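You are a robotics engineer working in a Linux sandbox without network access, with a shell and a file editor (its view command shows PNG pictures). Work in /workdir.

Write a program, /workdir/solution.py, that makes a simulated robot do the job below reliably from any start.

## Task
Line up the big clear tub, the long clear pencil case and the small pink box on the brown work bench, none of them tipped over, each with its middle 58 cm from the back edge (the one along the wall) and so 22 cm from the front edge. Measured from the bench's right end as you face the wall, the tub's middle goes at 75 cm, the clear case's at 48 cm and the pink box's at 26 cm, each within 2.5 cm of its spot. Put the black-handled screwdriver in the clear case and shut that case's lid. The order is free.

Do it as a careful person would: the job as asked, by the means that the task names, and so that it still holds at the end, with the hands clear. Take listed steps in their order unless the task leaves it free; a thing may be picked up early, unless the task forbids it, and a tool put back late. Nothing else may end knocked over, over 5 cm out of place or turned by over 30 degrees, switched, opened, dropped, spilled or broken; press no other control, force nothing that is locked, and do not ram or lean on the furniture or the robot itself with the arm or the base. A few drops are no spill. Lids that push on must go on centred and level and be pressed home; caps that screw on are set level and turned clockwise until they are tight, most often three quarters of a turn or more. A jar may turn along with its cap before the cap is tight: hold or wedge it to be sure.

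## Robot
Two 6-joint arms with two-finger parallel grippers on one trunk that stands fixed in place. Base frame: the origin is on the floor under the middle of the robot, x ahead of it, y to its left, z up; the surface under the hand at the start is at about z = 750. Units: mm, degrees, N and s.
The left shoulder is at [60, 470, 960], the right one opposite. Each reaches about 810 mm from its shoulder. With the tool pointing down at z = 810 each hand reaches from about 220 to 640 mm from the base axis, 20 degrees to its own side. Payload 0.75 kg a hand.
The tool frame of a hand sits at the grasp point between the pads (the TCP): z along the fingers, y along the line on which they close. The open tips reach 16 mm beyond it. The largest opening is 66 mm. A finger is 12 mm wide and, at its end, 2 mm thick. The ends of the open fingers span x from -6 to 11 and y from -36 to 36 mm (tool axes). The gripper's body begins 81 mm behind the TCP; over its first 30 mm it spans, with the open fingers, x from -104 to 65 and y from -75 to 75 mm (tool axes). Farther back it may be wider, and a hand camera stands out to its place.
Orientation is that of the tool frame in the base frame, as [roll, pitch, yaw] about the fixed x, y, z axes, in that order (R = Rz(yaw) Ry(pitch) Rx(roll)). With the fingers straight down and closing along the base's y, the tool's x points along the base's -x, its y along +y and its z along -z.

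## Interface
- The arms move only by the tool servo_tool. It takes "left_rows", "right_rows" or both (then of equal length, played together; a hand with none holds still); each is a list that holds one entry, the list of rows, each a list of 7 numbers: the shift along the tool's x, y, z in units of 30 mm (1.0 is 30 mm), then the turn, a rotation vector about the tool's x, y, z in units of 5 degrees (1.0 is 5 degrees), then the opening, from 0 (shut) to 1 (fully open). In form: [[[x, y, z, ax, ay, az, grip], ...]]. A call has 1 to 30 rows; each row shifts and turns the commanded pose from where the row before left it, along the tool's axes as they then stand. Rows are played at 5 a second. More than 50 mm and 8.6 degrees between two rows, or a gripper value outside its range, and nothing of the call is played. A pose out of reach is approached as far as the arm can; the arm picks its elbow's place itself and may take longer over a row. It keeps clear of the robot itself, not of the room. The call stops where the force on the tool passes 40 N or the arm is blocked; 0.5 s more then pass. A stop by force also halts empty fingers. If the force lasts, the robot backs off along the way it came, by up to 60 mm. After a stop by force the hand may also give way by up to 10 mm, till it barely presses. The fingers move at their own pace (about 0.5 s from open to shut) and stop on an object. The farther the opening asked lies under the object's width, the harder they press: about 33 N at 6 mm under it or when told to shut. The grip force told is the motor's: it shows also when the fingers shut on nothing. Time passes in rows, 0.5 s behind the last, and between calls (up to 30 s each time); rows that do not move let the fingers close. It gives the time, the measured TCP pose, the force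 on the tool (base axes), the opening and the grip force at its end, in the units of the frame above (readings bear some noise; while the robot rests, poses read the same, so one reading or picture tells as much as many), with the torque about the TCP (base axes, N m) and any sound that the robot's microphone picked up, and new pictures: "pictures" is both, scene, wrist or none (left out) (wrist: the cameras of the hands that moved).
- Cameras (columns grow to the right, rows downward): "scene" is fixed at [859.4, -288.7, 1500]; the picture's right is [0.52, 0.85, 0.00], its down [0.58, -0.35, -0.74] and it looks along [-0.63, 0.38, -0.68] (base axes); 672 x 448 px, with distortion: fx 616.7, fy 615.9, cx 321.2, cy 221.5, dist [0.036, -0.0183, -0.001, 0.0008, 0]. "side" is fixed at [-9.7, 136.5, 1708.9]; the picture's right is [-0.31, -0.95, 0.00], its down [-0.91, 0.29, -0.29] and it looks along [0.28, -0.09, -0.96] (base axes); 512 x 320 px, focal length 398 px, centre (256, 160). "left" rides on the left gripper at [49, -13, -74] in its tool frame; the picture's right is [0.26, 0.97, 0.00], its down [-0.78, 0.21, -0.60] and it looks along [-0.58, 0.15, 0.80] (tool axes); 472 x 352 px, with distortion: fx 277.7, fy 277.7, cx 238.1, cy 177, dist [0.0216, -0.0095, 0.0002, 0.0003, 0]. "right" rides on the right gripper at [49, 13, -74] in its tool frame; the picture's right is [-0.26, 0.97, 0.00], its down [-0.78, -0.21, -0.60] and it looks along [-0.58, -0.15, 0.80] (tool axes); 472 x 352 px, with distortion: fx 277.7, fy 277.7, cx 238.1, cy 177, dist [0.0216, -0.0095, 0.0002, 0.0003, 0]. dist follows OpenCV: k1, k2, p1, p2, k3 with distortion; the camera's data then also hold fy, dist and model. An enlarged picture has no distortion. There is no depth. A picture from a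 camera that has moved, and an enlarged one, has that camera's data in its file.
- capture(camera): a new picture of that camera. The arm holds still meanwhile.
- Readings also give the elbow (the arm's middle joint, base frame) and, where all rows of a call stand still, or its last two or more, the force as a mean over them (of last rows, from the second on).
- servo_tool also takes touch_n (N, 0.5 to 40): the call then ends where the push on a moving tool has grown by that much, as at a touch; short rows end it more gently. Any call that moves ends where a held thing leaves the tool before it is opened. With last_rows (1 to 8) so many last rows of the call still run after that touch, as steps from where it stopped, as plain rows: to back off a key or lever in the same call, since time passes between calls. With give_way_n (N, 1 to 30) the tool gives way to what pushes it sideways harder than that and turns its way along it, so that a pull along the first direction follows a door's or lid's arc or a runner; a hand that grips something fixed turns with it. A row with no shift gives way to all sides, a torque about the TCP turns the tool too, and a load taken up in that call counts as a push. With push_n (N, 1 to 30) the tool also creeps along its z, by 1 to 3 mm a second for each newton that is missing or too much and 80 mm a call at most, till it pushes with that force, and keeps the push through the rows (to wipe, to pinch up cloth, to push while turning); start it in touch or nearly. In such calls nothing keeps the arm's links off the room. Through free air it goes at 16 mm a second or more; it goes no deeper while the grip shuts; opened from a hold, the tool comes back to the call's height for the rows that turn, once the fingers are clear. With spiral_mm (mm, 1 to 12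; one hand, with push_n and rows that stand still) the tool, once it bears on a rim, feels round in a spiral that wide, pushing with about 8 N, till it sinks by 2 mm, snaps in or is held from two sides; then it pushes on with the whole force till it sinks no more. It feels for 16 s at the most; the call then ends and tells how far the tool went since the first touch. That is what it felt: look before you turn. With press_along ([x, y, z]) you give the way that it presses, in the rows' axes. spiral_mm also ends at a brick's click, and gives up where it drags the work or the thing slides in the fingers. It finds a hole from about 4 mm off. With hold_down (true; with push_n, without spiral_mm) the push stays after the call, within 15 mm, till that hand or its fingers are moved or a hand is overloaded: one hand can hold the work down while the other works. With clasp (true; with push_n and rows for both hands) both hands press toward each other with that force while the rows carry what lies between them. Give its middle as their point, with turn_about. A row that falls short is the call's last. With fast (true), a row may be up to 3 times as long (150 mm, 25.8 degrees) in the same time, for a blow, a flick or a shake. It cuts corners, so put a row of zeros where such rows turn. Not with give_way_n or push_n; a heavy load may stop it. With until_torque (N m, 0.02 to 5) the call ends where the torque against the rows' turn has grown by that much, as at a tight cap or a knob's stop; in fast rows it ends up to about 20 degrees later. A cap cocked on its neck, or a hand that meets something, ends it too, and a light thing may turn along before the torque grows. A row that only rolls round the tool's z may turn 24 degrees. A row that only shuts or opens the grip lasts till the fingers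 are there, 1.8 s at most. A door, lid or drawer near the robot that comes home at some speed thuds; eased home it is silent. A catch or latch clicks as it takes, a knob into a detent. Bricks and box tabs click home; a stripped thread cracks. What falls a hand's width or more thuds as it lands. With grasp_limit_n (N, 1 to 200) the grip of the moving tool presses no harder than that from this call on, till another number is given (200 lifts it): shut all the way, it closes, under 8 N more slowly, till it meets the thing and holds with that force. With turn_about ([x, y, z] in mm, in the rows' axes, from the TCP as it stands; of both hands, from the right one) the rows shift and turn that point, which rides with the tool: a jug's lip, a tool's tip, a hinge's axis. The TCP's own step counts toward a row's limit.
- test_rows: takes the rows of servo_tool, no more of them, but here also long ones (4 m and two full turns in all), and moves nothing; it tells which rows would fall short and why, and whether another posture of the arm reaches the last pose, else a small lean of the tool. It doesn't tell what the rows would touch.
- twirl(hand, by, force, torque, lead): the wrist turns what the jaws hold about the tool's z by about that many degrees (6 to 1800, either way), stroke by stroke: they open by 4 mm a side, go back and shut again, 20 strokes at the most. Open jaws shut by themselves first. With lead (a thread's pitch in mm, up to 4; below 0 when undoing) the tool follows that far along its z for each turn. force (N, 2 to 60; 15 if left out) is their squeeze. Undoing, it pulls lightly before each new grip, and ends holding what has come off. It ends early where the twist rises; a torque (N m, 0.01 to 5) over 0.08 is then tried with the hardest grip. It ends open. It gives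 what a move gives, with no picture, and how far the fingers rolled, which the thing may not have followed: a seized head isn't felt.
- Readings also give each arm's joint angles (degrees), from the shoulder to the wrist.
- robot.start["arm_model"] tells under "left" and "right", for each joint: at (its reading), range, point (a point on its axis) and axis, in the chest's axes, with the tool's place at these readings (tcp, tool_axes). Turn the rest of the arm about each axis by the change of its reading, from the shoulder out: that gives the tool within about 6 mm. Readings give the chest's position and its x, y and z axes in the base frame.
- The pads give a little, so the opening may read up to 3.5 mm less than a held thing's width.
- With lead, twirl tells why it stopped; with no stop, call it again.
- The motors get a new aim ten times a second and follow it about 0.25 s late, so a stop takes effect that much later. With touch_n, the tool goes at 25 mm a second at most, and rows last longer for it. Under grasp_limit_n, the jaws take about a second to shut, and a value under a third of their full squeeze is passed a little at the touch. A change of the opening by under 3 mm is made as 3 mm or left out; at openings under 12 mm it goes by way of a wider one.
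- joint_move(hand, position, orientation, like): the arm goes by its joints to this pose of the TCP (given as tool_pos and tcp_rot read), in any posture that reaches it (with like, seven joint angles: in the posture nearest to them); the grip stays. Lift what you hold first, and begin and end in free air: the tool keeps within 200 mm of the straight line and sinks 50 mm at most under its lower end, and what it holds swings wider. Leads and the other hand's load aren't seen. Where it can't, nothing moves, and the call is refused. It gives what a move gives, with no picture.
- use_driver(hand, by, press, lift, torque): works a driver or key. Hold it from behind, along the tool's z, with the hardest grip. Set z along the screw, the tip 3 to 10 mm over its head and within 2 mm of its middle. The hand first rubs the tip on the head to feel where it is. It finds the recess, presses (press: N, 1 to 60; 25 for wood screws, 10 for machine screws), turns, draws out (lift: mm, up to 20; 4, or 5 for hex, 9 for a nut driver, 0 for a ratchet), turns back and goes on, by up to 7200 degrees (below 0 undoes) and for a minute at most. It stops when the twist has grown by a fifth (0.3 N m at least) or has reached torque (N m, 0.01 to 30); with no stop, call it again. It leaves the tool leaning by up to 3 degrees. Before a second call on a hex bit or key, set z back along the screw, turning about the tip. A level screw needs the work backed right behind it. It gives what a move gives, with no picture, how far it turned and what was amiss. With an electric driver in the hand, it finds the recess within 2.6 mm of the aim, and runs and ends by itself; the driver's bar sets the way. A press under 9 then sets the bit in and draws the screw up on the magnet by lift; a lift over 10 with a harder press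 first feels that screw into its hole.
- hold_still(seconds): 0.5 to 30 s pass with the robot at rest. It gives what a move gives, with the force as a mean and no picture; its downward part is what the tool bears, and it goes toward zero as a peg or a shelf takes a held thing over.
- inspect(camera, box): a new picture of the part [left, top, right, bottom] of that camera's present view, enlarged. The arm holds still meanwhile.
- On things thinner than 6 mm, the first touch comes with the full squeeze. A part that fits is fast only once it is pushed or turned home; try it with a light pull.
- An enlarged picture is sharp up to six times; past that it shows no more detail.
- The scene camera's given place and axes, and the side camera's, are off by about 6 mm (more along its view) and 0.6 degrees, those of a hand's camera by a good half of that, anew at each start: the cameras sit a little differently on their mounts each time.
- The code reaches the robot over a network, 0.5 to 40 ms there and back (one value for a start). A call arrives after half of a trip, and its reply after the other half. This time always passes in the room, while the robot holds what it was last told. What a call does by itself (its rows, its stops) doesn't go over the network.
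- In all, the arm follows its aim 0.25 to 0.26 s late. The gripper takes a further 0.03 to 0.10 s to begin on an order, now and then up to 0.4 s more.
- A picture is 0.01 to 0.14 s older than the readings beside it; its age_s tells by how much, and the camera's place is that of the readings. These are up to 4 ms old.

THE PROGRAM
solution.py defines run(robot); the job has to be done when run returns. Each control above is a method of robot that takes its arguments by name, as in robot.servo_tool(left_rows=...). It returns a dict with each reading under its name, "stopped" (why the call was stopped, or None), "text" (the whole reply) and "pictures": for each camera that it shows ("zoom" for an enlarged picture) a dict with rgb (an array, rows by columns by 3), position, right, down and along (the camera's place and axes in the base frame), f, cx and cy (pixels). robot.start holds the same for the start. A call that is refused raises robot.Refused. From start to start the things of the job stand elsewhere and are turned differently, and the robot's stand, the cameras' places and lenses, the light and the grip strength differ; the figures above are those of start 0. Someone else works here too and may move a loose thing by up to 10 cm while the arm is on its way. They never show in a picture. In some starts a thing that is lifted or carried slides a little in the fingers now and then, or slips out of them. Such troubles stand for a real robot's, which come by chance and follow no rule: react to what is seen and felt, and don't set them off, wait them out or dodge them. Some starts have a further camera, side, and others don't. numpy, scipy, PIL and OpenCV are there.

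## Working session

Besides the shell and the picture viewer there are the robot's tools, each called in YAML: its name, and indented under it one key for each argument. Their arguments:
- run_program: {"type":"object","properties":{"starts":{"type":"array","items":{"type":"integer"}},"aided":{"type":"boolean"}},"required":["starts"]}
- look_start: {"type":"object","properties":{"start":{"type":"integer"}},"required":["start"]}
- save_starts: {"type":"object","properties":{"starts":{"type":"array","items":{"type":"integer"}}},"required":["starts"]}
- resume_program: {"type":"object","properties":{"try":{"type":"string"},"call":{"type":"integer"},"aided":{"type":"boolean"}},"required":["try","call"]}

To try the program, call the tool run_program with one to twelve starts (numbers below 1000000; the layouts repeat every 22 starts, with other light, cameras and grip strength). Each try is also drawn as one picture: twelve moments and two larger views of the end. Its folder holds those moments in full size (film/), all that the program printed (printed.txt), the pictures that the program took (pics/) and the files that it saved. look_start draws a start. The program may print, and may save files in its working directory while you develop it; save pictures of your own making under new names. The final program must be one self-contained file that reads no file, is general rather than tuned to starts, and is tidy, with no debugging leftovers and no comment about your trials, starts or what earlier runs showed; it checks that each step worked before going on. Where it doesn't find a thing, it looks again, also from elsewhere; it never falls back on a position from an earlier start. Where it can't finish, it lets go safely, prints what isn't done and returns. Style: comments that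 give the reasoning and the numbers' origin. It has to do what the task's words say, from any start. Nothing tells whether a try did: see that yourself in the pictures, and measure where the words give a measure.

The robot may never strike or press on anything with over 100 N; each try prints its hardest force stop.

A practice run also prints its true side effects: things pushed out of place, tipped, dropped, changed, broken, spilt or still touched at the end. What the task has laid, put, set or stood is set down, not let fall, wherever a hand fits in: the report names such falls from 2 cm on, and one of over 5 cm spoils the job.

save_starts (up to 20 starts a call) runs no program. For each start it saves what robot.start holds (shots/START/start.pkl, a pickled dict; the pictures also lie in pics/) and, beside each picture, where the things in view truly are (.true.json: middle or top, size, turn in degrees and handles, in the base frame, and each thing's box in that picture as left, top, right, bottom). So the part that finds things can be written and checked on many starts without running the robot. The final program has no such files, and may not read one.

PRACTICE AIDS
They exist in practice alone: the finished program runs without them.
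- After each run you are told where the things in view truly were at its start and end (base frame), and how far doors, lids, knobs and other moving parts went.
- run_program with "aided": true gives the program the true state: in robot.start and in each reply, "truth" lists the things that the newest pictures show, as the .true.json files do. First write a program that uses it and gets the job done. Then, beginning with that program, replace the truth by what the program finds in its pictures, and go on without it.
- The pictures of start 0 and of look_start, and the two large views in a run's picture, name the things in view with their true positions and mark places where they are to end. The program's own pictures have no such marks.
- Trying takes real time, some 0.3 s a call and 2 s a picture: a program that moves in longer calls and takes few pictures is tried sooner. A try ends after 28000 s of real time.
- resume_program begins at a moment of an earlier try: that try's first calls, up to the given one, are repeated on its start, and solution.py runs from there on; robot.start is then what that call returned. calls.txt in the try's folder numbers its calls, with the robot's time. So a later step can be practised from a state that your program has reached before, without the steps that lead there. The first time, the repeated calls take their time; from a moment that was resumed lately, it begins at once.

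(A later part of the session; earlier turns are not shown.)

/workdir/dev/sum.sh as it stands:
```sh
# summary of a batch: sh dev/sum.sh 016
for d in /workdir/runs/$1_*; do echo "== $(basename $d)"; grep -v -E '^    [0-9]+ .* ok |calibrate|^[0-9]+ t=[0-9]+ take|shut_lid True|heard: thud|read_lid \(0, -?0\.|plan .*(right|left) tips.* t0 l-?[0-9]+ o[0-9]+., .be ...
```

run_program:
  starts: [3,4,8,12,13,19]
  aided: true

```text
start 3: the program ran to its end; ended at 349 s after 293 calls; force stops 0; side effects: none; picture: runs/020_start3/film.png
truly, at the start (base frame, mm): clear pencil case middle [307.0, 47.0, 760.0], turned -90.0 degrees; work bench top [580.0, 160.0, 750.0], turned -90.0 degrees; screwdriver middle [239.0, 71.0, 758.0], turned -91.0 degrees; clear pencil case top [307.0, 47.0, 752.0], turned -90.0 degrees; clear pencil case lid middle [359.0, 47.0, 799.0], turned to 115.0 degrees (shut 0.0, open 115.0); storage tub middle [510.0, 291.0, 802.0], turned 4.0 degrees; pink box middle [289.0, -258.0, 761.0], turned -90.0 degrees; pink box lid middle [347.0, -258.0, 805.0], turned to 115.0 degrees (shut 0.0, open 115.0); plush flower middle [592.0, -99.0, 768.0]; artificial plant middle [583.0, 34.0, 781.0], turned -129.0 degrees; striped plush pig middle [684.0, -101.0, 776.0]; drive stick middle [712.0, -154.0, 787.0], turned to -0.0 degrees (shut 0.0, open 25.0)
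truly, at the end (base frame, mm): clear pencil case middle [396.0, -16.0, 760.0], turned -92.0 degrees; work bench top [580.0, 160.0, 750.0], turned -90.0 degrees; screwdriver middle [393.0, -19.0, 760.0], turned -92.0 degrees; clear pencil case top [396.0, -16.0, 752.0], turned -92.0 degrees; clear pencil case lid middle [393.0, -16.0, 776.0], turned to -0.0 degrees (shut 0.0, open 115.0); storage tub middle [393.0, 250.0, 802.0], turned 0.0 degrees; pink box middle [402.0, -244.0, 761.0], turned -90.0 degrees; pink box lid middle [461.0, -244.0, 805.0], turned to 115.0 degrees (shut 0.0, open 115.0)
truly, parts that move: clear pencil case lid turns from 0 (shut) to 115 (open) degrees: 115 at the start, -0 to 115 on the way, -0 at the end; pink box lid turns from 0 (shut) to 115 (open) degrees: 115 at the start, 114.3 to 115 on the way, 115 at the end; drive stick turns from 0 (shut) to 25 (open) degrees: -0 at the start, -0 to -0 on the way, -0 at the end; rear wheels turns from 0 (shut) to 360 (open) degrees: 0 at the start, 0 to 0 on the way, 0 at the end; front wheels turns from 0 (shut) to 360 (open) degrees: 0 at the start, 0 to 0 on the way, 0 at the end; light button slides from 0 (shut) to 3 (open) mm: -0 at the start, -0 to -0 on the way, -0 at the end

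start 4: the program ran to its end; ended at 366 s after 309 calls; force stops 0; side effects: none; picture: runs/020_start4/film.png
truly, at the start (base frame, mm): clear pencil case middle [298.0, -116.0, 760.0], turned -90.0 degrees; work bench top [580.0, 110.0, 750.0], turned -90.0 degrees; screwdriver middle [302.0, 187.0, 758.0], turned 151.0 degrees; clear pencil case top [299.0, -116.0, 752.0], turned -90.0 degrees; clear pencil case lid middle [351.0, -116.0, 799.0], turned to 115.0 degrees (shut 0.0, open 115.0); storage tub middle [535.0, 208.0, 802.0], turned -178.0 degrees; pink box middle [287.0, -402.0, 761.0], turned -90.0 degrees; pink box lid middle [346.0, -402.0, 805.0], turned to 115.0 degrees (shut 0.0, open 115.0); plush flower middle [592.0, -149.0, 768.0]; drive stick middle [712.0, -204.0, 787.0], turned to -0.0 degrees (shut 0.0, open 25.0); striped plush pig middle [684.0, -151.0, 776.0]; artificial plant middle [583.0, -16.0, 781.0], turned -129.0 degrees; radio car middle [739.0, -347.0, 777.0], turned 72.0 degrees; rear wheels middle [723.0, -396.0, 765.0], turned to 0.0 degrees (shut 0.0, open 360.0); front wheels middle [756.0, -297.0, 765.0], turned to 0.0 degrees (shut 0.0, open 360.0); remote control middle [740.0, -171.0, 761.0], turned -136.0 degrees
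truly, at the end (base frame, mm): clear pencil case middle [392.0, -75.0, 760.0], turned -94.0 degrees; work bench top [580.0, 110.0, 750.0], turned -90.0 degrees; screwdriver middle [391.0, -70.0, 760.0], turned 86.0 degrees; clear pencil case top [392.0, -75.0, 752.0], turned -94.0 degrees; clear pencil case lid middle [390.0, -75.0, 776.0], turned to -0.0 degrees (shut 0.0, open 115.0); storage tub middle [391.0, 194.0, 802.0], turned -179.0 degrees; pink box middle [396.0, -291.0, 761.0], turned -89.0 degrees; pink box lid middle [454.0, -289.0, 805.0], turned to 115.0 degrees (shut 0.0, open 115.0)
truly, parts that move: clear pencil case lid turns from 0 (shut) to 115 (open) degrees: 115 at the start, -0 to 115 on the way, -0 at the end; pink box lid turns from 0 (shut) to 115 (open) degrees: 115 at the start, 114.7 to 115 on the way, 115 at the end; drive stick turns from 0 (shut) to 25 (open) degrees: -0 at the start, -0 to -0 on the way, -0 at the end; rear wheels turns from 0 (shut) to 360 (open) degrees: 0 at the start, 0 to 0 on the way, 0 at the end; front wheels turns from 0 (shut) to 360 (open) degrees: 0 at the start, 0 to 0 on the way, 0 at the end; light button slides from 0 (shut) to 3 (open) mm: -0 at the start, -0 to -0 on the way, -0 at the end

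start 8: the program ran to its end; ended at 357 s after 309 calls; force stops 0; side effects: none; picture: runs/020_start8/film.png
truly, at the start (base frame, mm): clear pencil case middle [419.0, -30.0, 760.0], turned -90.0 degrees; work bench top [680.0, 160.0, 750.0], turned -90.0 degrees; screwdriver middle [328.0, 168.0, 758.0], turned -30.0 degrees; clear pencil case top [420.0, -30.0, 752.0], turned -90.0 degrees; clear pencil case lid middle [472.0, -30.0, 799.0], turned to 115.0 degrees (shut 0.0, open 115.0); storage tub middle [639.0, 298.0, 802.0], turned -6.0 degrees; pink box middle [410.0, -249.0, 761.0], turned -90.0 degrees; pink box lid middle [469.0, -249.0, 805.0], turned to 115.0 degrees (shut 0.0, open 115.0)
truly, at the end (base frame, mm): clear pencil case middle [486.0, -14.0, 760.0], turned -90.0 degrees; work bench top [680.0, 160.0, 750.0], turned -90.0 degrees; screwdriver middle [485.0, -19.0, 760.0], turned -90.0 degrees; clear pencil case top [486.0, -14.0, 752.0], turned -90.0 degrees; clear pencil case lid middle [484.0, -14.0, 776.0], turned to -0.0 degrees (shut 0.0, open 115.0); storage tub middle [499.0, 254.0, 802.0], turned 1.0 degrees; pink box middle [496.0, -237.0, 761.0], turned -90.0 degrees; pink box lid middle [554.0, -237.0, 805.0], turned to 115.0 degrees (shut 0.0, open 115.0)
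truly, parts that move: clear pencil case lid turns from 0 (shut) to 115 (open) degrees: 115 at the start, -0 to 115 on the way, -0 at the end; pink box lid turns from 0 (shut) to 115 (open) degrees: 115 at the start, 115 to 115 on the way, 115 at the end; drive stick turns from 0 (shut) to 25 (open) degrees: -0 at the start, -0 to -0 on the way, -0 at the end; front wheels turns from 0 (shut) to 360 (open) degrees: 0 at the start, 0 to 0 on the way, 0 at the end; rear wheels turns from 0 (shut) to 360 (open) degrees: 0 at the start, 0 to 0 on the way, 0 at the end

start 12: the program ran to its end; ended at 323 s after 266 calls; force stops 0; side effects: none; picture: runs/020_start12/film.png
truly, at the start (base frame, mm): clear pencil case middle [332.0, -107.0, 760.0], turned -90.0 degrees; work bench top [630.0, 160.0, 750.0], turned -90.0 degrees; screwdriver middle [370.0, 156.0, 758.0], turned -88.0 degrees; clear pencil case top [333.0, -107.0, 752.0], turned -90.0 degrees; clear pencil case lid middle [385.0, -107.0, 799.0], turned to 115.0 degrees (shut 0.0, open 115.0); storage tub middle [566.0, 326.0, 802.0], turned 174.0 degrees; pink box middle [356.0, -321.0, 761.0], turned -90.0 degrees; pink box lid middle [415.0, -321.0, 805.0], turned to 115.0 degrees (shut 0.0, open 115.0); plush flower middle [642.0, -99.0, 768.0]; artificial plant middle [633.0, 34.0, 781.0], turned -129.0 degrees; striped plush pig middle [734.0, -101.0, 776.0]; drive stick middle [762.0, -154.0, 787.0], turned to -0.0 degrees (shut 0.0, open 25.0); radio car middle [789.0, -297.0, 777.0], turned 72.0 degrees; rear wheels middle [773.0, -346.0, 765.0], turned to 0.0 degrees (shut 0.0, open 360.0); front wheels middle [806.0, -247.0, 765.0], turned to 0.0 degrees (shut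 0.0, open 360.0); remote control middle [790.0, -121.0, 761.0], turned -136.0 degrees
truly, at the end (base frame, mm): clear pencil case middle [446.0, -12.0, 760.0], turned -92.0 degrees; work bench top [630.0, 160.0, 750.0], turned -90.0 degrees; screwdriver middle [448.0, -12.0, 760.0], turned -92.0 degrees; clear pencil case top [446.0, -12.0, 752.0], turned -92.0 degrees; clear pencil case lid middle [444.0, -12.0, 776.0], turned to -0.0 degrees (shut 0.0, open 115.0); storage tub middle [445.0, 253.0, 802.0], turned 179.0 degrees; pink box middle [448.0, -232.0, 761.0], turned -91.0 degrees; pink box lid middle [506.0, -233.0, 805.0], turned to 115.0 degrees (shut 0.0, open 115.0)
truly, parts that move: clear pencil case lid turns from 0 (shut) to 115 (open) degrees: 115 at the start, -0 to 115 on the way, -0 at the end; pink box lid turns from 0 (shut) to 115 (open) degrees: 115 at the start, 115 to 115 on the way, 115 at the end; drive stick turns from 0 (shut) to 25 (open) degrees: -0 at the start, -0 to -0 on the way, -0 at the end; rear wheels turns from 0 (shut) to 360 (open) degrees: 0 at the start, 0 to 0 on the way, 0 at the end; front wheels turns from 0 (shut) to 360 (open) degrees: 0 at the start, 0 to 0 on the way, 0 at the end

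start 13: the program ran to its end; ended at 341 s after 286 calls; force stops 0; side effects: none; picture: runs/020_start13/film.png
truly, at the start (base frame, mm): clear pencil case middle [249.0, -97.0, 760.0], turned -90.0 degrees; work bench top [580.0, 160.0, 750.0], turned -90.0 degrees; screwdriver middle [297.0, 180.0, 758.0], turned -68.0 degrees; clear pencil case top [250.0, -97.0, 752.0], turned -90.0 degrees; clear pencil case lid middle [302.0, -97.0, 799.0], turned to 115.0 degrees (shut 0.0, open 115.0); storage tub middle [503.0, 259.0, 802.0], turned 176.0 degrees; pink box middle [277.0, -372.0, 761.0], turned -90.0 degrees; pink box lid middle [336.0, -372.0, 805.0], turned to 115.0 degrees (shut 0.0, open 115.0); artificial plant middle [583.0, 34.0, 781.0], turned -129.0 degrees; plush flower middle [592.0, -99.0, 768.0]; striped plush pig middle [684.0, -101.0, 776.0]; drive stick middle [712.0, -154.0, 787.0], turned to -0.0 degrees (shut 0.0, open 25.0)
truly, at the end (base frame, mm): clear pencil case middle [402.0, -7.0, 760.0], turned -92.0 degrees; work bench top [580.0, 160.0, 750.0], turned -90.0 degrees; screwdriver middle [405.0, -15.0, 760.0], turned -92.0 degrees; clear pencil case top [403.0, -7.0, 752.0], turned -92.0 degrees; clear pencil case lid middle [400.0, -7.0, 776.0], turned to -0.0 degrees (shut 0.0, open 115.0); storage tub middle [403.0, 259.0, 802.0], turned 178.0 degrees; pink box middle [400.0, -236.0, 761.0], turned -90.0 degrees; pink box lid middle [459.0, -237.0, 805.0], turned to 115.0 degrees (shut 0.0, open 115.0)
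truly, parts that move: clear pencil case lid turns from 0 (shut) to 115 (open) degrees: 115 at the start, -0 to 115 on the way, -0 at the end; pink box lid turns from 0 (shut) to 115 (open) degrees: 115 at the start, 115 to 115 on the way, 115 at the end; drive stick turns from 0 (shut) to 25 (open) degrees: -0 at the start, -0 to -0 on the way, -0 at the end; rear wheels turns from 0 (shut) to 360 (open) degrees: 0 at the start, 0 to 0 on the way, 0 at the end; front wheels turns from 0 (shut) to 360 (open) degrees: 0 at the start, 0 to 0 on the way, 0 at the end; light button slides from 0 (shut) to 3 (open) mm: -0 at the start, -0 to -0 on the way, -0 at the end

start 19: the program ran to its end; ended at 401 s after 337 calls; force stops 0; side effects: none; picture: runs/020_start19/film.png
truly, at the start (base frame, mm): clear pencil case middle [332.0, -49.0, 760.0], turned -90.0 degrees; work bench top [630.0, 110.0, 750.0], turned -90.0 degrees; screwdriver middle [247.0, 183.0, 758.0], turned 87.0 degrees; clear pencil case top [333.0, -49.0, 752.0], turned -90.0 degrees; clear pencil case lid middle [385.0, -49.0, 799.0], turned to 115.0 degrees (shut 0.0, open 115.0); storage tub middle [567.0, 265.0, 802.0], turned 2.0 degrees; pink box middle [343.0, -246.0, 761.0], turned -90.0 degrees; pink box lid middle [402.0, -246.0, 805.0], turned to 115.0 degrees (shut 0.0, open 115.0); plush flower middle [642.0, -149.0, 768.0]; artificial plant middle [633.0, -16.0, 781.0], turned -129.0 degrees
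truly, at the end (base frame, mm): clear pencil case middle [434.0, -85.0, 760.0], turned -92.0 degrees; work bench top [630.0, 110.0, 750.0], turned -90.0 degrees; screwdriver middle [440.0, -74.0, 760.0], turned 89.0 degrees; clear pencil case top [435.0, -85.0, 752.0], turned -92.0 degrees; clear pencil case lid middle [432.0, -85.0, 776.0], turned to -0.0 degrees (shut 0.0, open 115.0); storage tub middle [448.0, 184.0, 802.0], turned 0.0 degrees; pink box middle [440.0, -303.0, 761.0], turned -94.0 degrees; pink box lid middle [498.0, -307.0, 805.0], turned to 115.0 degrees (shut 0.0, open 115.0)
truly, parts that move: clear pencil case lid turns from 0 (shut) to 115 (open) degrees: 115 at the start, -0 to 115 on the way, -0 at the end; pink box lid turns from 0 (shut) to 115 (open) degrees: 115 at the start, 114.7 to 115 on the way, 115 at the end; drive stick turns from 0 (shut) to 25 (open) degrees: -0 at the start, -0 to -0 on the way, -0 at the end; rear wheels turns from 0 (shut) to 360 (open) degrees: 0 at the start, 0 to 0 on the way, 0 at the end; front wheels turns from 0 (shut) to 360 (open) degrees: 0 at the start, 0 to 0 on the way, 0 at the end; light button slides from 0 (shut) to 3 (open) mm: -0 at the start, -0 to -0 on the way, -0 at the end
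```

```bash
cd /workdir; sh dev/sum.sh 020; grep -h "take ('screw" runs/020_*/out.txt | sed "s/[(),']//g"
```

```text
== 020_start12
    28 left bench NO 0.21 e0.40 d[-8 1 0]  
41 plan screwdriver left tips[-20 0 2] h0 t20 l0 o44 case [1 0 -90] 3s
    97 right screwd NO 0.41 e0.41 d[-4 2 1]  
Done.
END {case: [-4 8] pink: [-2 8] tub: [-5 3]} sd [2 0 -90] lid -0.0 115.0
real 564 calls 266
== 020_start13
    26 left bench NO 0.44 e0.44 d[0 2 0]  
81 plan screwdriver left tips[-20 0 0] h0 t0 l0 o44 case [1 0 -90] 9s
Done.
END {case: [2 13] pink: [0 4] tub: [3 9]} sd [3 -8 -90] lid -0.0 115.0
real 594 calls 286
== 020_start19
    24 side case NO 0.45 e0.47 d[2 -1 1]  
42 plan case left tips[-4 96 8] h0 t24 l0 o36 bench [220 480 0] 3s
79 plan case left tips[-4 96 8] h0 t24 l0 o36 bench [220 480 0] 9s
117 plan screwdriver left tips[-20 0 7] h0 t27 l14 o32 case [1 0 -90] 7s
Trouble: the screwdriver is not in the fingers
148 plan screwdriver right tips[-20 0 2] h0 t20 l0 o44 case [1 10 90] 5s
Done.
END {case: [-16 -15] pink: [-10 -13] tub: [-2 -16]} sd [6 11 91] lid -0.0 115.0
real 685 calls 337
== 020_start3
78 plan screwdriver left tips[-20 0 0] h0 t0 l0 o44 case [1 0 -90] 9s
Trouble: the tub is not where it was
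Done.
END {case: [-4 4] pink: [2 -4] tub: [-7 0]} sd [-3 -3 -90] lid -0.0 115.0
real 591 calls 293
== 020_start4
    22 scene screwd NO 0.39 e0.39 d[-302 -187 -151]  5s
    23 side screwd NO 0.50 e0.50 d[-302 -187 -151]  7s
    40 right screwd NO 0.12 e0.13 d[-302 -187 -151]  
114 plan screwdriver left tips[-20 0 1] h0 t10 l0 o44 case [1 10 -90] 6s
    117 left screwd NO 0.59 e0.55 d[54 -26 176]  
Trouble: the screwdriver is not where it was
    119 left screwd NO 0.58 e0.55 d[54 -26 176]  
123 plan screwdriver left tips[-20 0 6] h180 t20 l14 o32 case [1 10 90] 1s
      [171] left hand : row 1 row 1: the arm cant take that pose from this posture; short by 0.0 mm and 4.0 degree
Done.
END {case: [-8 -5] pink: [-4 -1] tub: [-9 -6]} sd [-1 5 90] lid -0.0 115.0
real 628 calls 309
== 020_start8
    23 side case NO 0.42 e0.44 d[-1 3 0]  
42 plan case right tips[-2 -96 7] h0 t12 l0 o36 bench [220 480 0] 5s
82 plan screwdriver left tips[-20 0 6] h0 t20 l14 o32 case [1 0 -90] 8s
    207 right pink b NO 0.65 e0.51 d[7 83 -31]  
Trouble: the pink box is not where it was
Done.
END {case: [-14 6] pink: [-4 3] tub: [-1 4]} sd [-1 -5 -90] lid -0.0 115.0
real 633 calls 309
66 t=91 take screwdriver left tips[-20 0 8] h0 t20 l0 o44 gap 17.5 off [-4 3 0] Fz -3 
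105 t=136 take screwdriver left tips[-20 0 3] h0 t0 l0 o44 gap 17.5 off [-4 5 0] Fz -2 
180 t=224 take screwdriver right tips[-20 0 5] h0 t20 l0 o44 gap 17.6 off [-5 -7 0] Fz -1 
100 t=133 take screwdriver left tips[-20 0 2] h0 t0 l0 o44 gap 17.6 off [-1 3 0] Fz 0 
145 t=178 take screwdriver left tips[-20 0 7] h180 t20 l14 o32 gap 16.1 off [-1 4 1] Fz -1 
104 t=135 take screwdriver left tips[-20 0 7] h0 t20 l14 o32 gap 15.5 off [-1 1 1] Fz -1 
```

```bash
cd /workdir; ls; ls dev; ls runs | tail -20; wc -l dev/p*.py; cat solution.py; cat dev/build.sh
```

```text
dev
pics
runs
shots
solution.py
start0
__pycache__
a.jpg
a.png
a1.jpg
a11.jpg
b.jpg
bench.py
build.sh
bv.py
bv2.py
cal.pkl
cal.py
cal2.py
cand.pkl
cand.py
col.py
common.py
data.py
drift.py
exp.py
hook.py
m_left0.jpg
m_left1.jpg
m_right0.jpg
m_right1.jpg
m_scene0.jpg
m_scene1.jpg
m_side0.jpg
m_side1.jpg
mot.py
mounts.pkl
p1_shapes.py
p2_see.py
p3_arm.py
p4_job.py
replay.py
score.py
sd1.py
sd2.py
show.py
sol.py
sum.sh
sym.py
t1.py
t10.py
t2.py
t3.py
t4.py
t5.py
t6.py
t7.py
t8.py
t9.py
tint.py
tr.sh
v1.py
v2.py
v3.py
v4.py
vis.py
vis0.py
vl.py
wrapper.py
zs.py
016_start10
016_start3
016_start6
016_start8
017_start0
017_start3
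017_start8
018_start13
018_start19
018_start2
018_start4
018_start5
018_start9
019_start2
020_start12
020_start13
020_start19
020_start3
020_start4
020_start8
  209 dev/p1_shapes.py
  345 dev/p2_see.py
  249 dev/p3_arm.py
  579 dev/p4_job.py
 1382 total
import sys; sys.path.insert(0,'/workdir/dev')
import hook
def run(robot): hook.main(robot,troubles=5,spy=('drag_case',))
cd /workdir/dev; cat p1_shapes.py p2_see.py p3_arm.py p4_job.py > sol.py
```

```bash
cd /workdir; cat dev/p1_shapes.py dev/p2_see.py
```

```text
"""Line up the tub, the pencil case and the pink box, put the screwdriver in the case and shut it.

Seeing: the outline of a 3-D model of each thing is fitted to colour edges in the pictures. One Kalman
filter holds the places of the things and of the bench's corner, and the error of every camera and hand.
Handling: open boxes are pinched by a wall and carried just above the bench. The hinge is stiffer than the
case's hold on the bench, so one hand holds the case while the other pushes the lid over.
Control: look, do the first step that is still missing, look again; a failed step is simply missing still.

Units are mm and degrees. A pose on the bench is (x, y, yaw) in the base frame.
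"""
from collections import Counter
from dataclasses import dataclass
from itertools import product
from typing import Callable

import cv2
import numpy as np
from scipy.linalg import block_diag
from scipy.spatial import cKDTree
from scipy.spatial.transform import Rotation

BENCH_Z = 750.0
# The middles' spots from the task, as (from the front edge, from the right end).
SPOTS = {"case": (220, 480), "pink box": (220, 260), "tub": (220, 750)}


class StepFailed(Exception):
    """A step did not go as planned; the job looks again and plans anew."""


# ---------------------------------------------------------------- geometry

def turn(rotvec):
    return cv2.Rodrigues(np.radians(np.asarray(rotvec, float)))[0]


def wrap(angle, period=360):
    return (angle + period / 2) % period - period / 2


def place(points, pose):
    """Points of a thing's own frame (z up from the bench) in the base frame."""
    return np.asarray(points, float) @ turn([0, 0, pose[2]]).T + [pose[0], pose[1], BENCH_Z]


def beside(pose, x, y, yaw=0):
    """The pose that lies at (x, y, yaw) in the frame of `pose`."""
    return np.r_[place([x, y, 0], pose)[:2], pose[2] + yaw]


def relative(pose, frame):
    return np.r_[(np.r_[pose[:2] - frame[:2], 0] @ turn([0, 0, frame[2]]))[:2], wrap(pose[2] - frame[2])]


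def along(corners, step, closed=True):
    """Evenly spaced points on a polygon, and their tangents."""
    corners = np.asarray(corners, float)
    if closed:
        corners = np.vstack([corners, corners[:1]])
    sides = np.diff(corners, axis=0)
    lengths = np.linalg.norm(sides, axis=1)
    run = np.r_[0, np.cumsum(lengths)]
    at = np.arange(step / 2, run[-1], step)
    i = np.searchsorted(run, at) - 1
    tangents = sides[i] / lengths[i, None]
    return corners[i] + tangents * (at - run[i])[:, None], tangents


def skin(ring, other, step=5):
    """Points on the surface stretched between two polygons."""
    layers = int(np.linalg.norm(ring - other, axis=1).max() / step) + 2
    return np.vstack([along(ring + k * (other - ring), step)[0] for k in np.linspace(0, 1, layers)])


def rounded_rectangle(half_x, half_y, radius, z):
    angles = np.radians(np.arange(4)[:, None] * 90 + np.linspace(0, 90, 4)).ravel()
    x = np.repeat([1, -1, -1, 1], 4) * (half_x - radius) + radius * np.cos(angles)
    y = np.repeat([1, 1, -1, -1], 4) * (half_y - radius) + radius * np.sin(angles)
    return np.c_[x, y, np.full(16, z)]


def squircle(half, z):
    angles = np.radians(np.arange(0, 360, 7.5))
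    x, y = np.cos(angles), np.sin(angles)
    radii = half / (np.abs(x) ** 3.25 + np.abs(y) ** 3.25) ** (1 / 3.25)
    return np.c_[radii * x, radii * y, np.full(len(angles), z)]


# ---------------------------------------------------------------- models (sizes measured on the things)

# Weights on log(red, green, blue) that make a thing brighter than what surrounds it. Ratios of channels
# ignore shadows and colour cast; wood is poor in blue, while plastic, steel and the floor are not. WOOD
# counts brightness as well, to set the bench off from the darker stool beside it.
PALE, DARK, WOOD = (-0.7, 0, 1), (-1, 0, 0.6), (1.5, 0, -1)


# How well the pixels on a thing (log colours) suit it, from 0 to 1.
def looks_black(logs):
    return np.mean((np.ptp(logs, axis=1) < 0.4) & (logs.mean(1) < np.log(130)))


def looks_pink(logs):
    """Magenta against green measures 0.03 to 0.11 on the pink box and under 0.02 on the clear case."""
    return np.clip(np.median(logs @ [0.5, -1, 0.5]) / 0.03, 0.3, 1)


def looks_clear(logs):
    return np.clip((0.055 - np.median(logs @ [0.5, -1, 0.5])) / 0.03, 0.3, 1)


def looks_wooden(logs):
    """The bench lights the side of the robot's plate brown as well, but leaves it darker than 55."""
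    return min(1, np.mean((logs[:, 0] > np.log(63)) & (logs[:, 0] > logs[:, 2] + 0.1)) / 0.7)   # allowing for shadows


@dataclass
class Shape:
    hulls: list                # convex parts, whose joint silhouette shows as a step in the tint
    tint: tuple
    contrast: float            # the step in the tint that counts as half an edge
    spacing: float             # of the outline's sample points
    cloud: np.ndarray = None   # surface points, for clearances
    edges: tuple = ()          # (points, tangents) of further steps, the bright side on their left
    ridges: tuple = ()         # (points, tangents) of thin pale lines
    core: np.ndarray = None    # points whose colour is judged,
    looks: Callable = None     # and the judge
    period: float = 360        # the turn after which it looks the same
    yaw_step: float = 6        # of the search; moves the outline's far end by about 5 mm a half step


@dataclass
class Box:
    """A shallow box with a hinged lid. Its long side runs along y; the hinge is on the +x side."""
    half_x: float
    half_y: float
    height: float
    looks: Callable

    def shape(self, lid_angle):
        def ring(z):
            return rounded_rectangle(self.half_x, self.half_y, 6.5, z)

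        hinge = np.array([self.half_x + 0.5, 0, self.height])
        foot, rim = ring(0.7), ring(self.height)
        lid_rim, lid_top, lid_spine = [(points - hinge) @ turn([0, lid_angle, 0]).T + hinge for points in
                                       (rim, ring(self.height + 7), ring(self.height + 7) * [0, 1, 1])]
        cloud = np.vstack([skin(foot, rim), skin(lid_rim, lid_top), skin(lid_top, lid_spine)])
        if lid_angle == 0:
            return Shape([np.vstack([foot, lid_top])], PALE, 0.08, 5, cloud, core=cloud[::5], looks=self.looks)
        # The rim shows as a light line, except along the hinge.
        points, tangents = along(rounded_rectangle(self.half_x - 0.8, self.half_y - 0.8, 5.7, self.height), 5)
        free = points[:, 0] < self.half_x - 3
        return Shape([np.vstack([foot, rim]), np.vstack([lid_rim, lid_top])], PALE, 0.08, 5, cloud,
                     ridges=[(points[free], tangents[free])], core=cloud[::5], looks=self.looks)


BOXES = {"case": Box(32.2, 97.3, 18.8, looks_clear), "pink box": Box(36.2, 51.7, 20.8, looks_pink)}
LID_OPEN = 115


def tub_shape():
    top, skirt, wall, foot = squircle(111.3, 103), squircle(111.3, 95.3), squircle(108, 95.3), squircle(90.3, 4)
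    return Shape([np.vstack([top, skirt]), np.vstack([wall, foot])], PALE, 0.05, 8, skin(top, foot, 7),
                 period=90, yaw_step=15)


def screwdriver_shape():
    """134 mm long, its tip toward +x."""
    angles = np.radians(np.arange(0, 360, 30))
    rings = [np.c_[np.full(12, x), radius * np.cos(angles), 8 + radius * np.sin(angles)]
             for x, radius in ((-67.5, 6), (-63, 8.5), (-38, 9), (4, 7.6), (10, 3.5))]
    shaft = along([[13, 0, 8], [67, 0, 8]], 3, closed=False)
    cloud = np.vstack([skin(a, b) for a, b in zip(rings, rings[1:])] + [shaft[0]])
    core = np.array(list(product(range(-60, 1, 6), (-3, 0, 3), [8])))
    return Shape([np.vstack(rings)], DARK, 0.13, 3, cloud, ridges=[shaft], core=core, looks=looks_black, yaw_step=8)


def bench_shape(front=True, end=True):
    """The brown top's front edge and right end, in a frame at their corner."""
    lines = [[[0, 830, 0], [0, 10, 0]]] * int(front) + [[[10, 0, 0], [780, 0, 0]]] * int(end)
    edges = [along(line, 8, closed=False) for line in lines]
    core = np.vstack([points + inset * np.abs(tangents[:, [1, 0, 2]]) for points, tangents in edges
                      for inset in (5, 15, 25)])
    return Shape([], WOOD, 0.2, 8, edges=edges, core=core, looks=looks_wooden, yaw_step=3)


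# A finger is a wedge. Its cross-sections at the tip and 56 mm behind, in the tool frame, fingers shut:
FINGER_TIP = np.array([[0.5, 0.4, 16], [9.7, 0.4, 16], [9.7, 3, 16], [0.5, 3, 16]])
FINGER_ROOT = np.array([[-19, 5.6, -40], [22, 5.6, -40], [22, 23.5, -40], [-19, 12, -40]])
TIP = np.array([5.0, 0, 16])   # the point between the fingertips


def finger_rings(gap, length):
    rings = np.array([FINGER_TIP, FINGER_TIP + length / 56 * (FINGER_ROOT - FINGER_TIP)]) + [0, gap / 2, 0]
    return rings, rings * [1, -1, 1]


def fingers_shape(gap, length):
    return Shape([np.vstack(rings) for rings in finger_rings(gap, length)], (-1, 0, 0), 0.15, 2)


def hand_cloud(gap):
    """Surface points of the hand in the tool frame: the fingers on their way from `gap` to shut, and the
    body, a cross of the fingers' rail and the camera brackets whose spans the robot's description gives."""
    fingers = [skin(*rings, 6) for opening in (gap, 0) for rings in finger_rings(opening, 70)]
    body = [[x, y, z] for x, y, z in product(np.linspace(-104, 65, 18), np.linspace(-75, 75, 16), (-81, -96, -111))
            if abs(x) < 28 or abs(y) < 28]
    return np.vstack(fingers + [body])


# ---------------------------------------------------------------- fitting models to pictures

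NO_ERROR = np.zeros(6)
RIDGE_CONTRAST = 0.07
GLARE = np.log(190)   # in the blue channel; under a lamp's reflection nothing can be told apart


class View:
    """A picture with its camera. An `error` is how the camera truly lies against its given place: a
    rotation vector about `pivot`, then a shift. A hand's camera has the TCP as its pivot."""

    def __init__(self, camera, picture, eye=None, axes=None, pivot=None):
        self.camera = camera
        self.eye = np.array(picture["position"] if eye is None else eye, float)
        self.axes = picture_axes(picture) if axes is None else axes
        self.pivot = self.eye if pivot is None else pivot
        self.focal = np.array([picture["f"], picture.get("fy", picture["f"])])
        self.centre = np.array([picture["cx"], picture["cy"]])
        self.radial = picture.get("dist", (0, 0))[:2]
        self.logs = np.log(cv2.GaussianBlur(picture["rgb"].astype(np.float32), (0, 0), 0.7) + 8)
        self.usable = np.zeros(self.logs.shape[:2], bool)
        self.usable[3:-3, 3:-3] = True
        # Nothing that is sought is deep blue, but the tub's loose lid is, and it has the tub's outline.
        self.hide(cv2.blur(self.logs[..., 2] - self.logs[..., 0], (3, 3)) > 0.6, 4)

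    def hide(self, mask, margin):
        self.usable &= cv2.dilate(np.uint8(mask), np.ones((2 * margin + 1,) * 2, np.uint8)) == 0

    def channel(self, tint):
        return self.logs @ np.float32(tint)

    def local(self, points, error):
        return ((points - self.pivot - error[3:]) @ turn(error[:3]) + self.pivot - self.eye) @ self.axes.T

    def pixels(self, points, error):
        local = self.local(points, error)
        rays = local[..., :2] / np.maximum(local[..., 2:], 1)
        r2 = np.minimum((rays * rays).sum(-1, keepdims=True), 1.5)   # the lens model ends with the picture
        return rays * (1 + self.radial[0] * r2 + self.radial[1] * r2 * r2) * self.focal + self.centre

    def scale(self, pose):
        """Pixels per mm at a place on the bench."""
        return self.focal[0] / np.linalg.norm(place([0, 0, 0], pose) - self.eye)

    def shows(self, pixels):
        height, width = self.usable.shape
        column, row = np.clip(np.round(pixels), 0, [width - 1, height - 1]).astype(int).T
        return self.usable[row, column]

    def colour_match(self, shape, state):
        if shape.looks is None:
            return 1
        pixels = self.pixels(place(shape.core, state[:3]), state[3:])
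        column, row = np.round(pixels[self.shows(pixels)]).astype(int).T
        return shape.looks(self.logs[row, column]) if len(row) else 0


def picture_axes(picture):
    return Rotation.from_matrix([picture["right"], picture["down"], picture["along"]]).as_matrix()


def outline(view, shape, pose, error):
    """The outline as the camera sees it: model points, tangents, pixels, outward normals, ridge flags."""
    def project(points):
        return view.pixels(place(points, pose), error)

    contours = [hull[cv2.convexHull(np.float32(project(hull)), clockwise=True, returnPoints=False).ravel()]
                for hull in shape.hulls]
    lines = []
    for contour in contours:
        points, tangents = along(contour, shape.spacing)
        pixels, free = project(points), np.ones(len(points), bool)
        for other in contours:
            if other is not contour:   # drop what the other part covers, or all but touches
                corners = project(other)
                normals = (np.roll(corners, -1, 0) - corners)[:, ::-1] * [-1, 1]
                normals /= np.maximum(np.hypot(*normals.T), 1e-9)[:, None]
                free &= (pixels @ normals.T - (corners * normals).sum(1)).max(1) > 2 * view.scale(pose)
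        lines.append((points[free], tangents[free]))
    lines += [*shape.edges, *shape.ridges]
    points, tangents = (np.vstack(column) for column in zip(*lines))
    is_ridge = np.arange(len(points)) >= len(points) - sum(len(p) for p, _ in shape.ridges)
    pixels = project(points)
    normals = (project(points + tangents) - pixels)[:, ::-1] * [-1, 1]
    return points, tangents, pixels, normals / np.maximum(np.hypot(*normals.T), 1e-9)[:, None], is_ridge


def search(view, shape, low, high, yaws, error, keep=4):
    """The poses, with their middle between `low` and `high`, where the outline lies best on edges."""
    scale = view.scale(np.r_[(low + high) / 2, 0])
    slack = int(np.clip(round(3.3 * scale), 1, 6))   # px, for the grid's steps and the camera's tilt
    channel = cv2.GaussianBlur(view.channel(shape.tint), (0, 0), 0.7)
    gx, gy = cv2.Sobel(channel, -1, 1, 0, scale=-0.25), cv2.Sobel(channel, -1, 0, 1, scale=-0.25)
    size = np.hypot(gx, gy) + 1e-6
    strength = size ** 2 / (size ** 2 + shape.contrast ** 2) * view.usable
    disc = cv2.getStructuringElement(cv2.MORPH_ELLIPSE, (2 * slack + 1,) * 2)
    maps = []
    for angle in np.arange(16) * np.pi / 8:   # one map of edges for each direction of the normal
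        edges = np.float32(strength * np.maximum((gx * np.cos(angle) + gy * np.sin(angle)) / size, 0) ** 8)
        maps.append(cv2.GaussianBlur(cv2.dilate(cv2.blur(edges, (3, 3)), disc), (0, 0), slack / 2))
    maps = np.array(maps) - np.mean(maps, 0)   # clutter has edges of all directions and so cancels
    maps[:, ~view.usable] = 0.1                # hidden points count a little
    height, width = view.usable.shape

    # Within a tile an eighth of the camera's distance wide, the outline only shifts with the thing.
    tile = 4 * int(np.clip(view.focal[0] / scale / 32, 6, 30))
    shifts = np.float32(list(product(np.arange(-tile / 2, tile / 2, 4), repeat=2)))
    found = []
    for x, y in product(*(np.arange(a + tile / 2, b + tile / 2, tile) for a, b in zip(low, high))):
        for yaw in yaws:
            points, _, pixels, normals, is_ridge = outline(view, shape, (x, y, yaw), error)
            if view.shows(pixels).mean() < 0.05:
                break
            use = np.flatnonzero(~is_ridge)[::1 + len(points) // 90]
            points, pixels, normals = place(points[use], (x, y, yaw)), pixels[use], normals[use]
            slopes = np.float32([view.pixels(points + step, error) - pixels for step in np.eye(3)[:2]])
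            moved = (shifts @ slopes.reshape(2, -1)).reshape(len(shifts), -1, 2) + np.float32(pixels + 0.5)
            column, row = np.clip(moved, 0, np.float32([width - 1, height - 1])).astype(np.int32).transpose(2, 0, 1)
            direction = np.round(np.arctan2(normals[:, 1], normals[:, 0]) * 8 / np.pi).astype(np.int32) % 16
            scores = maps.ravel()[(direction * height + row) * width + column].mean(1)
            found.append((scores.max(), *(shifts[scores.argmax()] + (x, y)), yaw))
    best = []
    for _, *pose in sorted(found, reverse=True)[:300]:
        if all(np.linalg.norm(pose[:2] - b[:2]) > 12 or abs(wrap(pose[2] - b[2], shape.period)) > 15 for b in best):
            best.append(np.array(pose))
    return best[:keep]


@dataclass
class Fit:
    state: np.ndarray         # the pose (3 numbers) and the camera's error (6)
    information: np.ndarray   # what the edges tell about the state, as A and b of: x'Ax/2 - b'x
    pull: np.ndarray
    score: float              # 0 to 1: how much of the visible outline lies on edges
    evidence: float           # the same for the whole outline, with hidden parts left in doubt


def measure(view, shape, state, reach):
    """Find the edge within `reach` px of each outline point, and linearise those offsets."""
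    points, tangents, pixels, normals, is_ridge = outline(view, shape, state[:3], state[3:])
    shown = view.shows(pixels)
    if shown.sum() < 12:
        return None
    all_kinds = np.where(is_ridge, 4, np.round(np.arctan2(tangents[:, 1], tangents[:, 0]) * 2 / np.pi) % 4).astype(int)
    points, pixels, normals, is_ridge = (a[shown] for a in (points, pixels, normals, is_ridge))
    flank = int(np.clip(round(1.6 * view.scale(state[:3])), 2, 5))   # px from a ridge to the ground beside it
    across = np.arange(-reach - 1 - flank, reach + 2 + flank)[:, None, None] * normals[:, None, None]
    lengthwise = np.array([-2, 0, 2])[:, None] * (normals[:, ::-1] * [1, -1])[:, None, None]
    grid = np.float32(pixels[:, None, None] + across + lengthwise).reshape(len(points), -1, 2)
    colours = cv2.remap(view.logs, grid, None, cv2.INTER_LINEAR, borderMode=cv2.BORDER_REPLICATE)
    colours = colours.reshape(len(points), -1, 3, 3).mean(2)
    profiles = np.where(is_ridge[:, None], colours @ PALE, colours @ shape.tint)
    contrast = np.where(is_ridge, RIDGE_CONTRAST, shape.contrast)[:, None]

    def at(k):
        return profiles[:, flank + k:flank + k + 2 * reach + 3]

    ridge = at(0) - 0.75 * np.maximum(at(-flank), at(flank)) - 0.25 * np.minimum(at(-flank), at(flank))
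    response = np.maximum(np.where(is_ridge[:, None], ridge, at(-1) - at(1)), 0)
    before, here, after = response[:, :-2], response[:, 1:-1], response[:, 2:]
    strength = here ** 2 / (here ** 2 + contrast ** 2) * (here >= before) * (here >= after)
    nearness = np.exp(-np.linspace(-1, 1, 2 * reach + 1) ** 2)
    best = np.arange(len(points)), (strength * nearness).argmax(1)
    bend = np.minimum(before[best] - 2 * here[best] + after[best], -1e-6)
    offsets = best[1] - reach + np.clip(0.5 * (before[best] - after[best]) / bend, -0.5, 0.5)

    slopes = np.array([((view.pixels(place(points, s[:3]), s[3:]) - pixels) * normals).sum(1) / 0.05
                       for s in state + 0.05 * np.eye(9)]).T
    weights = (strength * nearness)[best] / (1 + (2 * offsets / reach) ** 2) / (reach / 2) ** 2
    # Blur moves all steps in or out alike, by up to a pixel. Left in, that shift would pass for distance.
    shared = weights * ~is_ridge
    weighted = slopes.T * weights - np.outer(slopes.T @ shared, shared) / (shared.sum() + 1)
    information = weighted @ slopes

    hits, kinds = np.zeros(len(shown)), all_kinds
    hits[shown] = strength[best] * np.exp(-(offsets / max(1.5, 1.2 * view.scale(state[:3]))) ** 2 / 2)
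    shown[shown] = colours[..., 2].min(1) < GLARE

    def rating(doubt):
        """A geometric mean over the four sides and the ridges: an outline that has slid along a long side
        still matches that side, but must not rate well. A hidden point counts as `doubt` of a point that
        is neither hit nor missed."""
        counts = np.bincount(kinds, np.where(shown, 1, doubt), 5) + 1e-6
        means = np.bincount(kinds, np.where(shown, hits, doubt * 0.4), 5) / counts
        return colour * np.exp(np.average(np.log(means + 0.04), weights=counts ** 0.5))

    colour = view.colour_match(shape, state)
    return Fit(state, information, information @ state + weighted @ offsets, rating(0.05), rating(0.7))


def align(view, shape, start, mean, covariance, reaches):
    """Gauss-Newton from `start` onto the edges, under a Gaussian prior. None if it leaves the picture."""
    prior, state = np.linalg.inv(covariance), start
    for reach in reaches:
        fit = measure(view, shape, state, reach)
        if fit is None:
            return None
        state = np.linalg.solve(fit.information + prior, fit.pull + prior @ mean)
    return measure(view, shape, state, 3)


# ---------------------------------------------------------------- what is known

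# Standard errors, degrees and mm, from the robot's description; touching the bench shows that a hand's
# height is read better than the rest.
FIXED_ERROR = np.repeat([0.5, 4.0], 3)
HAND_ERROR = np.array([2.5, 2.5, 2.5, 3.5, 3.5, 1.5])
PLAY = np.array([0.5, 0.5, 0.5, 1, 1, 0.3])                         # of a hand, from picture to picture
MODEL_ERROR = np.diag(np.r_[1, 1, 0.5, [0.1] * 3, [0.5] * 3] ** 2)  # keeps one fit from counting as exact
UNKNOWN = np.diag(np.array([150.0, 150, 60]) ** 2)
WORK_AREA = np.array([150.0, -650]), np.array([750.0, 550])         # all that the hands can reach
SEEN, SURE = 0.47, 0.56   # scores that confirm an expected place, and that establish a new one


class World:
    """A Kalman filter over the poses of the things and the bench, and the errors of the cameras. A thing
    that two cameras see ties them together, so the spots end up in the frame in which the hands work."""

    def __init__(self):
        self.shapes = {name: box.shape(LID_OPEN) for name, box in BOXES.items()}
        self.shapes.update(tub=tub_shape(), screwdriver=screwdriver_shape())
        blocks = {name: UNKNOWN for name in [*self.shapes, "bench"]}
        blocks.update({name: np.diag(FIXED_ERROR ** 2) for name in ("scene", "side")})
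        blocks.update({name: np.diag(HAND_ERROR ** 2) for name in ("left", "right")})
        ends = np.cumsum([len(block) for block in blocks.values()])
        self.slots = {name: np.arange(end - len(blocks[name]), end) for name, end in zip(blocks, ends)}
        self.mean, self.covariance = np.zeros(ends[-1]), block_diag(*blocks.values())
        self.found = set()
        self.doubtful = set(self.shapes)   # not seen by a hand since they may have moved

    def __getitem__(self, name):
        return self.mean[self.slots[name]]

    def spot(self, name):
        return beside(self["bench"], *SPOTS[name])

    def miss(self, name):
        return np.linalg.norm(self[name][:2] - self.spot(name)[:2])

    def cloud(self, name, pose=None):
        return place(self.shapes[name].cloud, self[name] if pose is None else pose)

    def fade(self, name, kept, fresh):
        slot = self.slots[name]
        self.covariance[slot] *= kept
        self.covariance[:, slot] *= kept
        self.covariance[np.ix_(slot, slot)] += fresh

    def moved_to(self, name, pose):
        """The thing has been moved; `pose` only says where to look for it."""
        self.mean[self.slots[name]] = pose
        self.fade(name, 0, UNKNOWN)
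        self.doubtful.add(name)

    def hand_moved(self, hand, distance, angle):
        """A hand's error changes with the posture: it is mostly new after 1.5 m or 150 degrees."""
        kept = np.exp(-distance / 1500 - angle / 150)
        self.mean[self.slots[hand]] *= kept
        self.fade(hand, kept, np.diag((1 - kept ** 2) * HAND_ERROR ** 2 + PLAY ** 2))

    def prior(self, name, camera):
        slot = np.r_[self.slots[name], self.slots[camera]]
        return slot, self.mean[slot], self.covariance[np.ix_(slot, slot)] + MODEL_ERROR

    def surprise(self, name, camera, fit):
        """Chi-square of a fit against what is known."""
        _, mean, covariance = self.prior(name, camera)
        gain = np.linalg.solve(np.eye(9) + fit.information @ covariance, fit.pull - fit.information @ mean)
        misfit = mean + covariance @ gain - fit.state
        return gain @ covariance @ gain + misfit @ fit.information @ misfit

    def absorb(self, name, camera, fit):
        slot, mean, covariance = self.prior(name, camera)
        gain = self.covariance[:, slot] @ np.linalg.inv(np.eye(9) + fit.information @ covariance)
        self.mean = self.mean + gain @ (fit.pull - fit.information @ mean)
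        self.covariance = self.covariance - gain @ fit.information @ self.covariance[slot]
        self.covariance = (self.covariance + self.covariance.T) / 2
        self.found.add(name)

    def fits(self, view, name, shape, starts):
        """The model aligned from each of the starting poses, with little trust in them."""
        _, mean, covariance = self.prior(name, view.camera)
        loose = block_diag(np.diag([15.0 ** 2, 15 ** 2, 10 ** 2]), covariance[3:, 3:])
        for pose in starts:
            state = np.r_[pose[:2], mean[2] + wrap(pose[2] - mean[2], shape.period), mean[3:]]
            first = np.clip(8 * view.scale(pose), 4, 14)
            fit = align(view, shape, state, state, loose, np.geomspace(first, 3, 8).round().astype(int))
            if fit:
                yield fit

    def starts_near(self, view, name, shape):
        pose = self[name]
        turns = shape.yaw_step * np.arange(-2, 3)
        return [pose] + search(view, shape, pose[:2] - 36, pose[:2] + 36, pose[2] + turns, self[view.camera], 2)

    def sight(self, view, name):
        """Look for a thing in a picture and take in what is seen. True if it is there."""
        shape, pose = self.shapes[name], self[name]
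        area, turns, starts = WORK_AREA, np.arange(0, shape.period, shape.yaw_step), []
        if name in self.found:   # somebody may have pushed it by 10 cm, turning it as well
            area, starts = (pose[:2] - 130, pose[:2] + 130), self.starts_near(view, name, shape)
            if name in BOXES and name not in self.doubtful:
                turns = np.arange(-48, 49, shape.yaw_step)
        starts += search(view, shape, *area, pose[2] + turns, self[view.camera])
        candidates = []
        for fit in self.fits(view, name, shape, starts):
            expected = (name in self.found and np.abs(fit.state[:3] - pose).max() < 30
                        and self.surprise(name, view.camera, fit) < 30)
            on_bench = relative(fit.state[:3], self["bench"])[0] > 5   # the gap before it looks like a handle
            if on_bench and (expected and fit.score > SEEN or fit.evidence > SURE):
                candidates.append((fit.evidence * (1.15 if expected else 1), expected, fit))
        if not candidates:
            return False
        _, expected, fit = max(candidates, key=lambda candidate: candidate[0])
        if not expected:
            self.moved_to(name, fit.state[:3])
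        self.absorb(name, view.camera, fit)
        if view.camera in ("left", "right"):
            self.doubtful.discard(name)
        return True

    def sight_bench(self, view):
        """The same for the bench's edges. Seen from outside, an edge is hidden by the robot's own plate
        or hard to tell from the slab's lower edge, so only cameras on its inner side count."""
        known = "bench" in self.found
        if known:
            front, end = relative(np.r_[view.eye[:2], 0], self["bench"])[:2] > 0
            if not (front or end):
                return False
            shape, starts = bench_shape(front, end), [beside(self["bench"], 0, y) for y in (0, -15, 15)]
        else:
            shape = bench_shape()
            starts = search(view, shape, view.eye[:2] - 260, view.eye[:2], (-6, -3, 0, 3, 6), self[view.camera])
        # The plate's edge runs close beside the front edge, so each start is tried at several distances.
        starts = [beside(start, x, 0) for start in starts for x in (0, -14, 14, -28, 28)]
        fits = [fit for fit in self.fits(view, "bench", shape, starts)
                if fit.score > SEEN and not (known and self.surprise("bench", view.camera, fit) > 30)]
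        if not fits:
            return False
        fit = max(fits, key=lambda fit: fit.evidence)
        if not known:
            self.moved_to("bench", fit.state[:3])
        self.absorb("bench", view.camera, fit)
        return True
```

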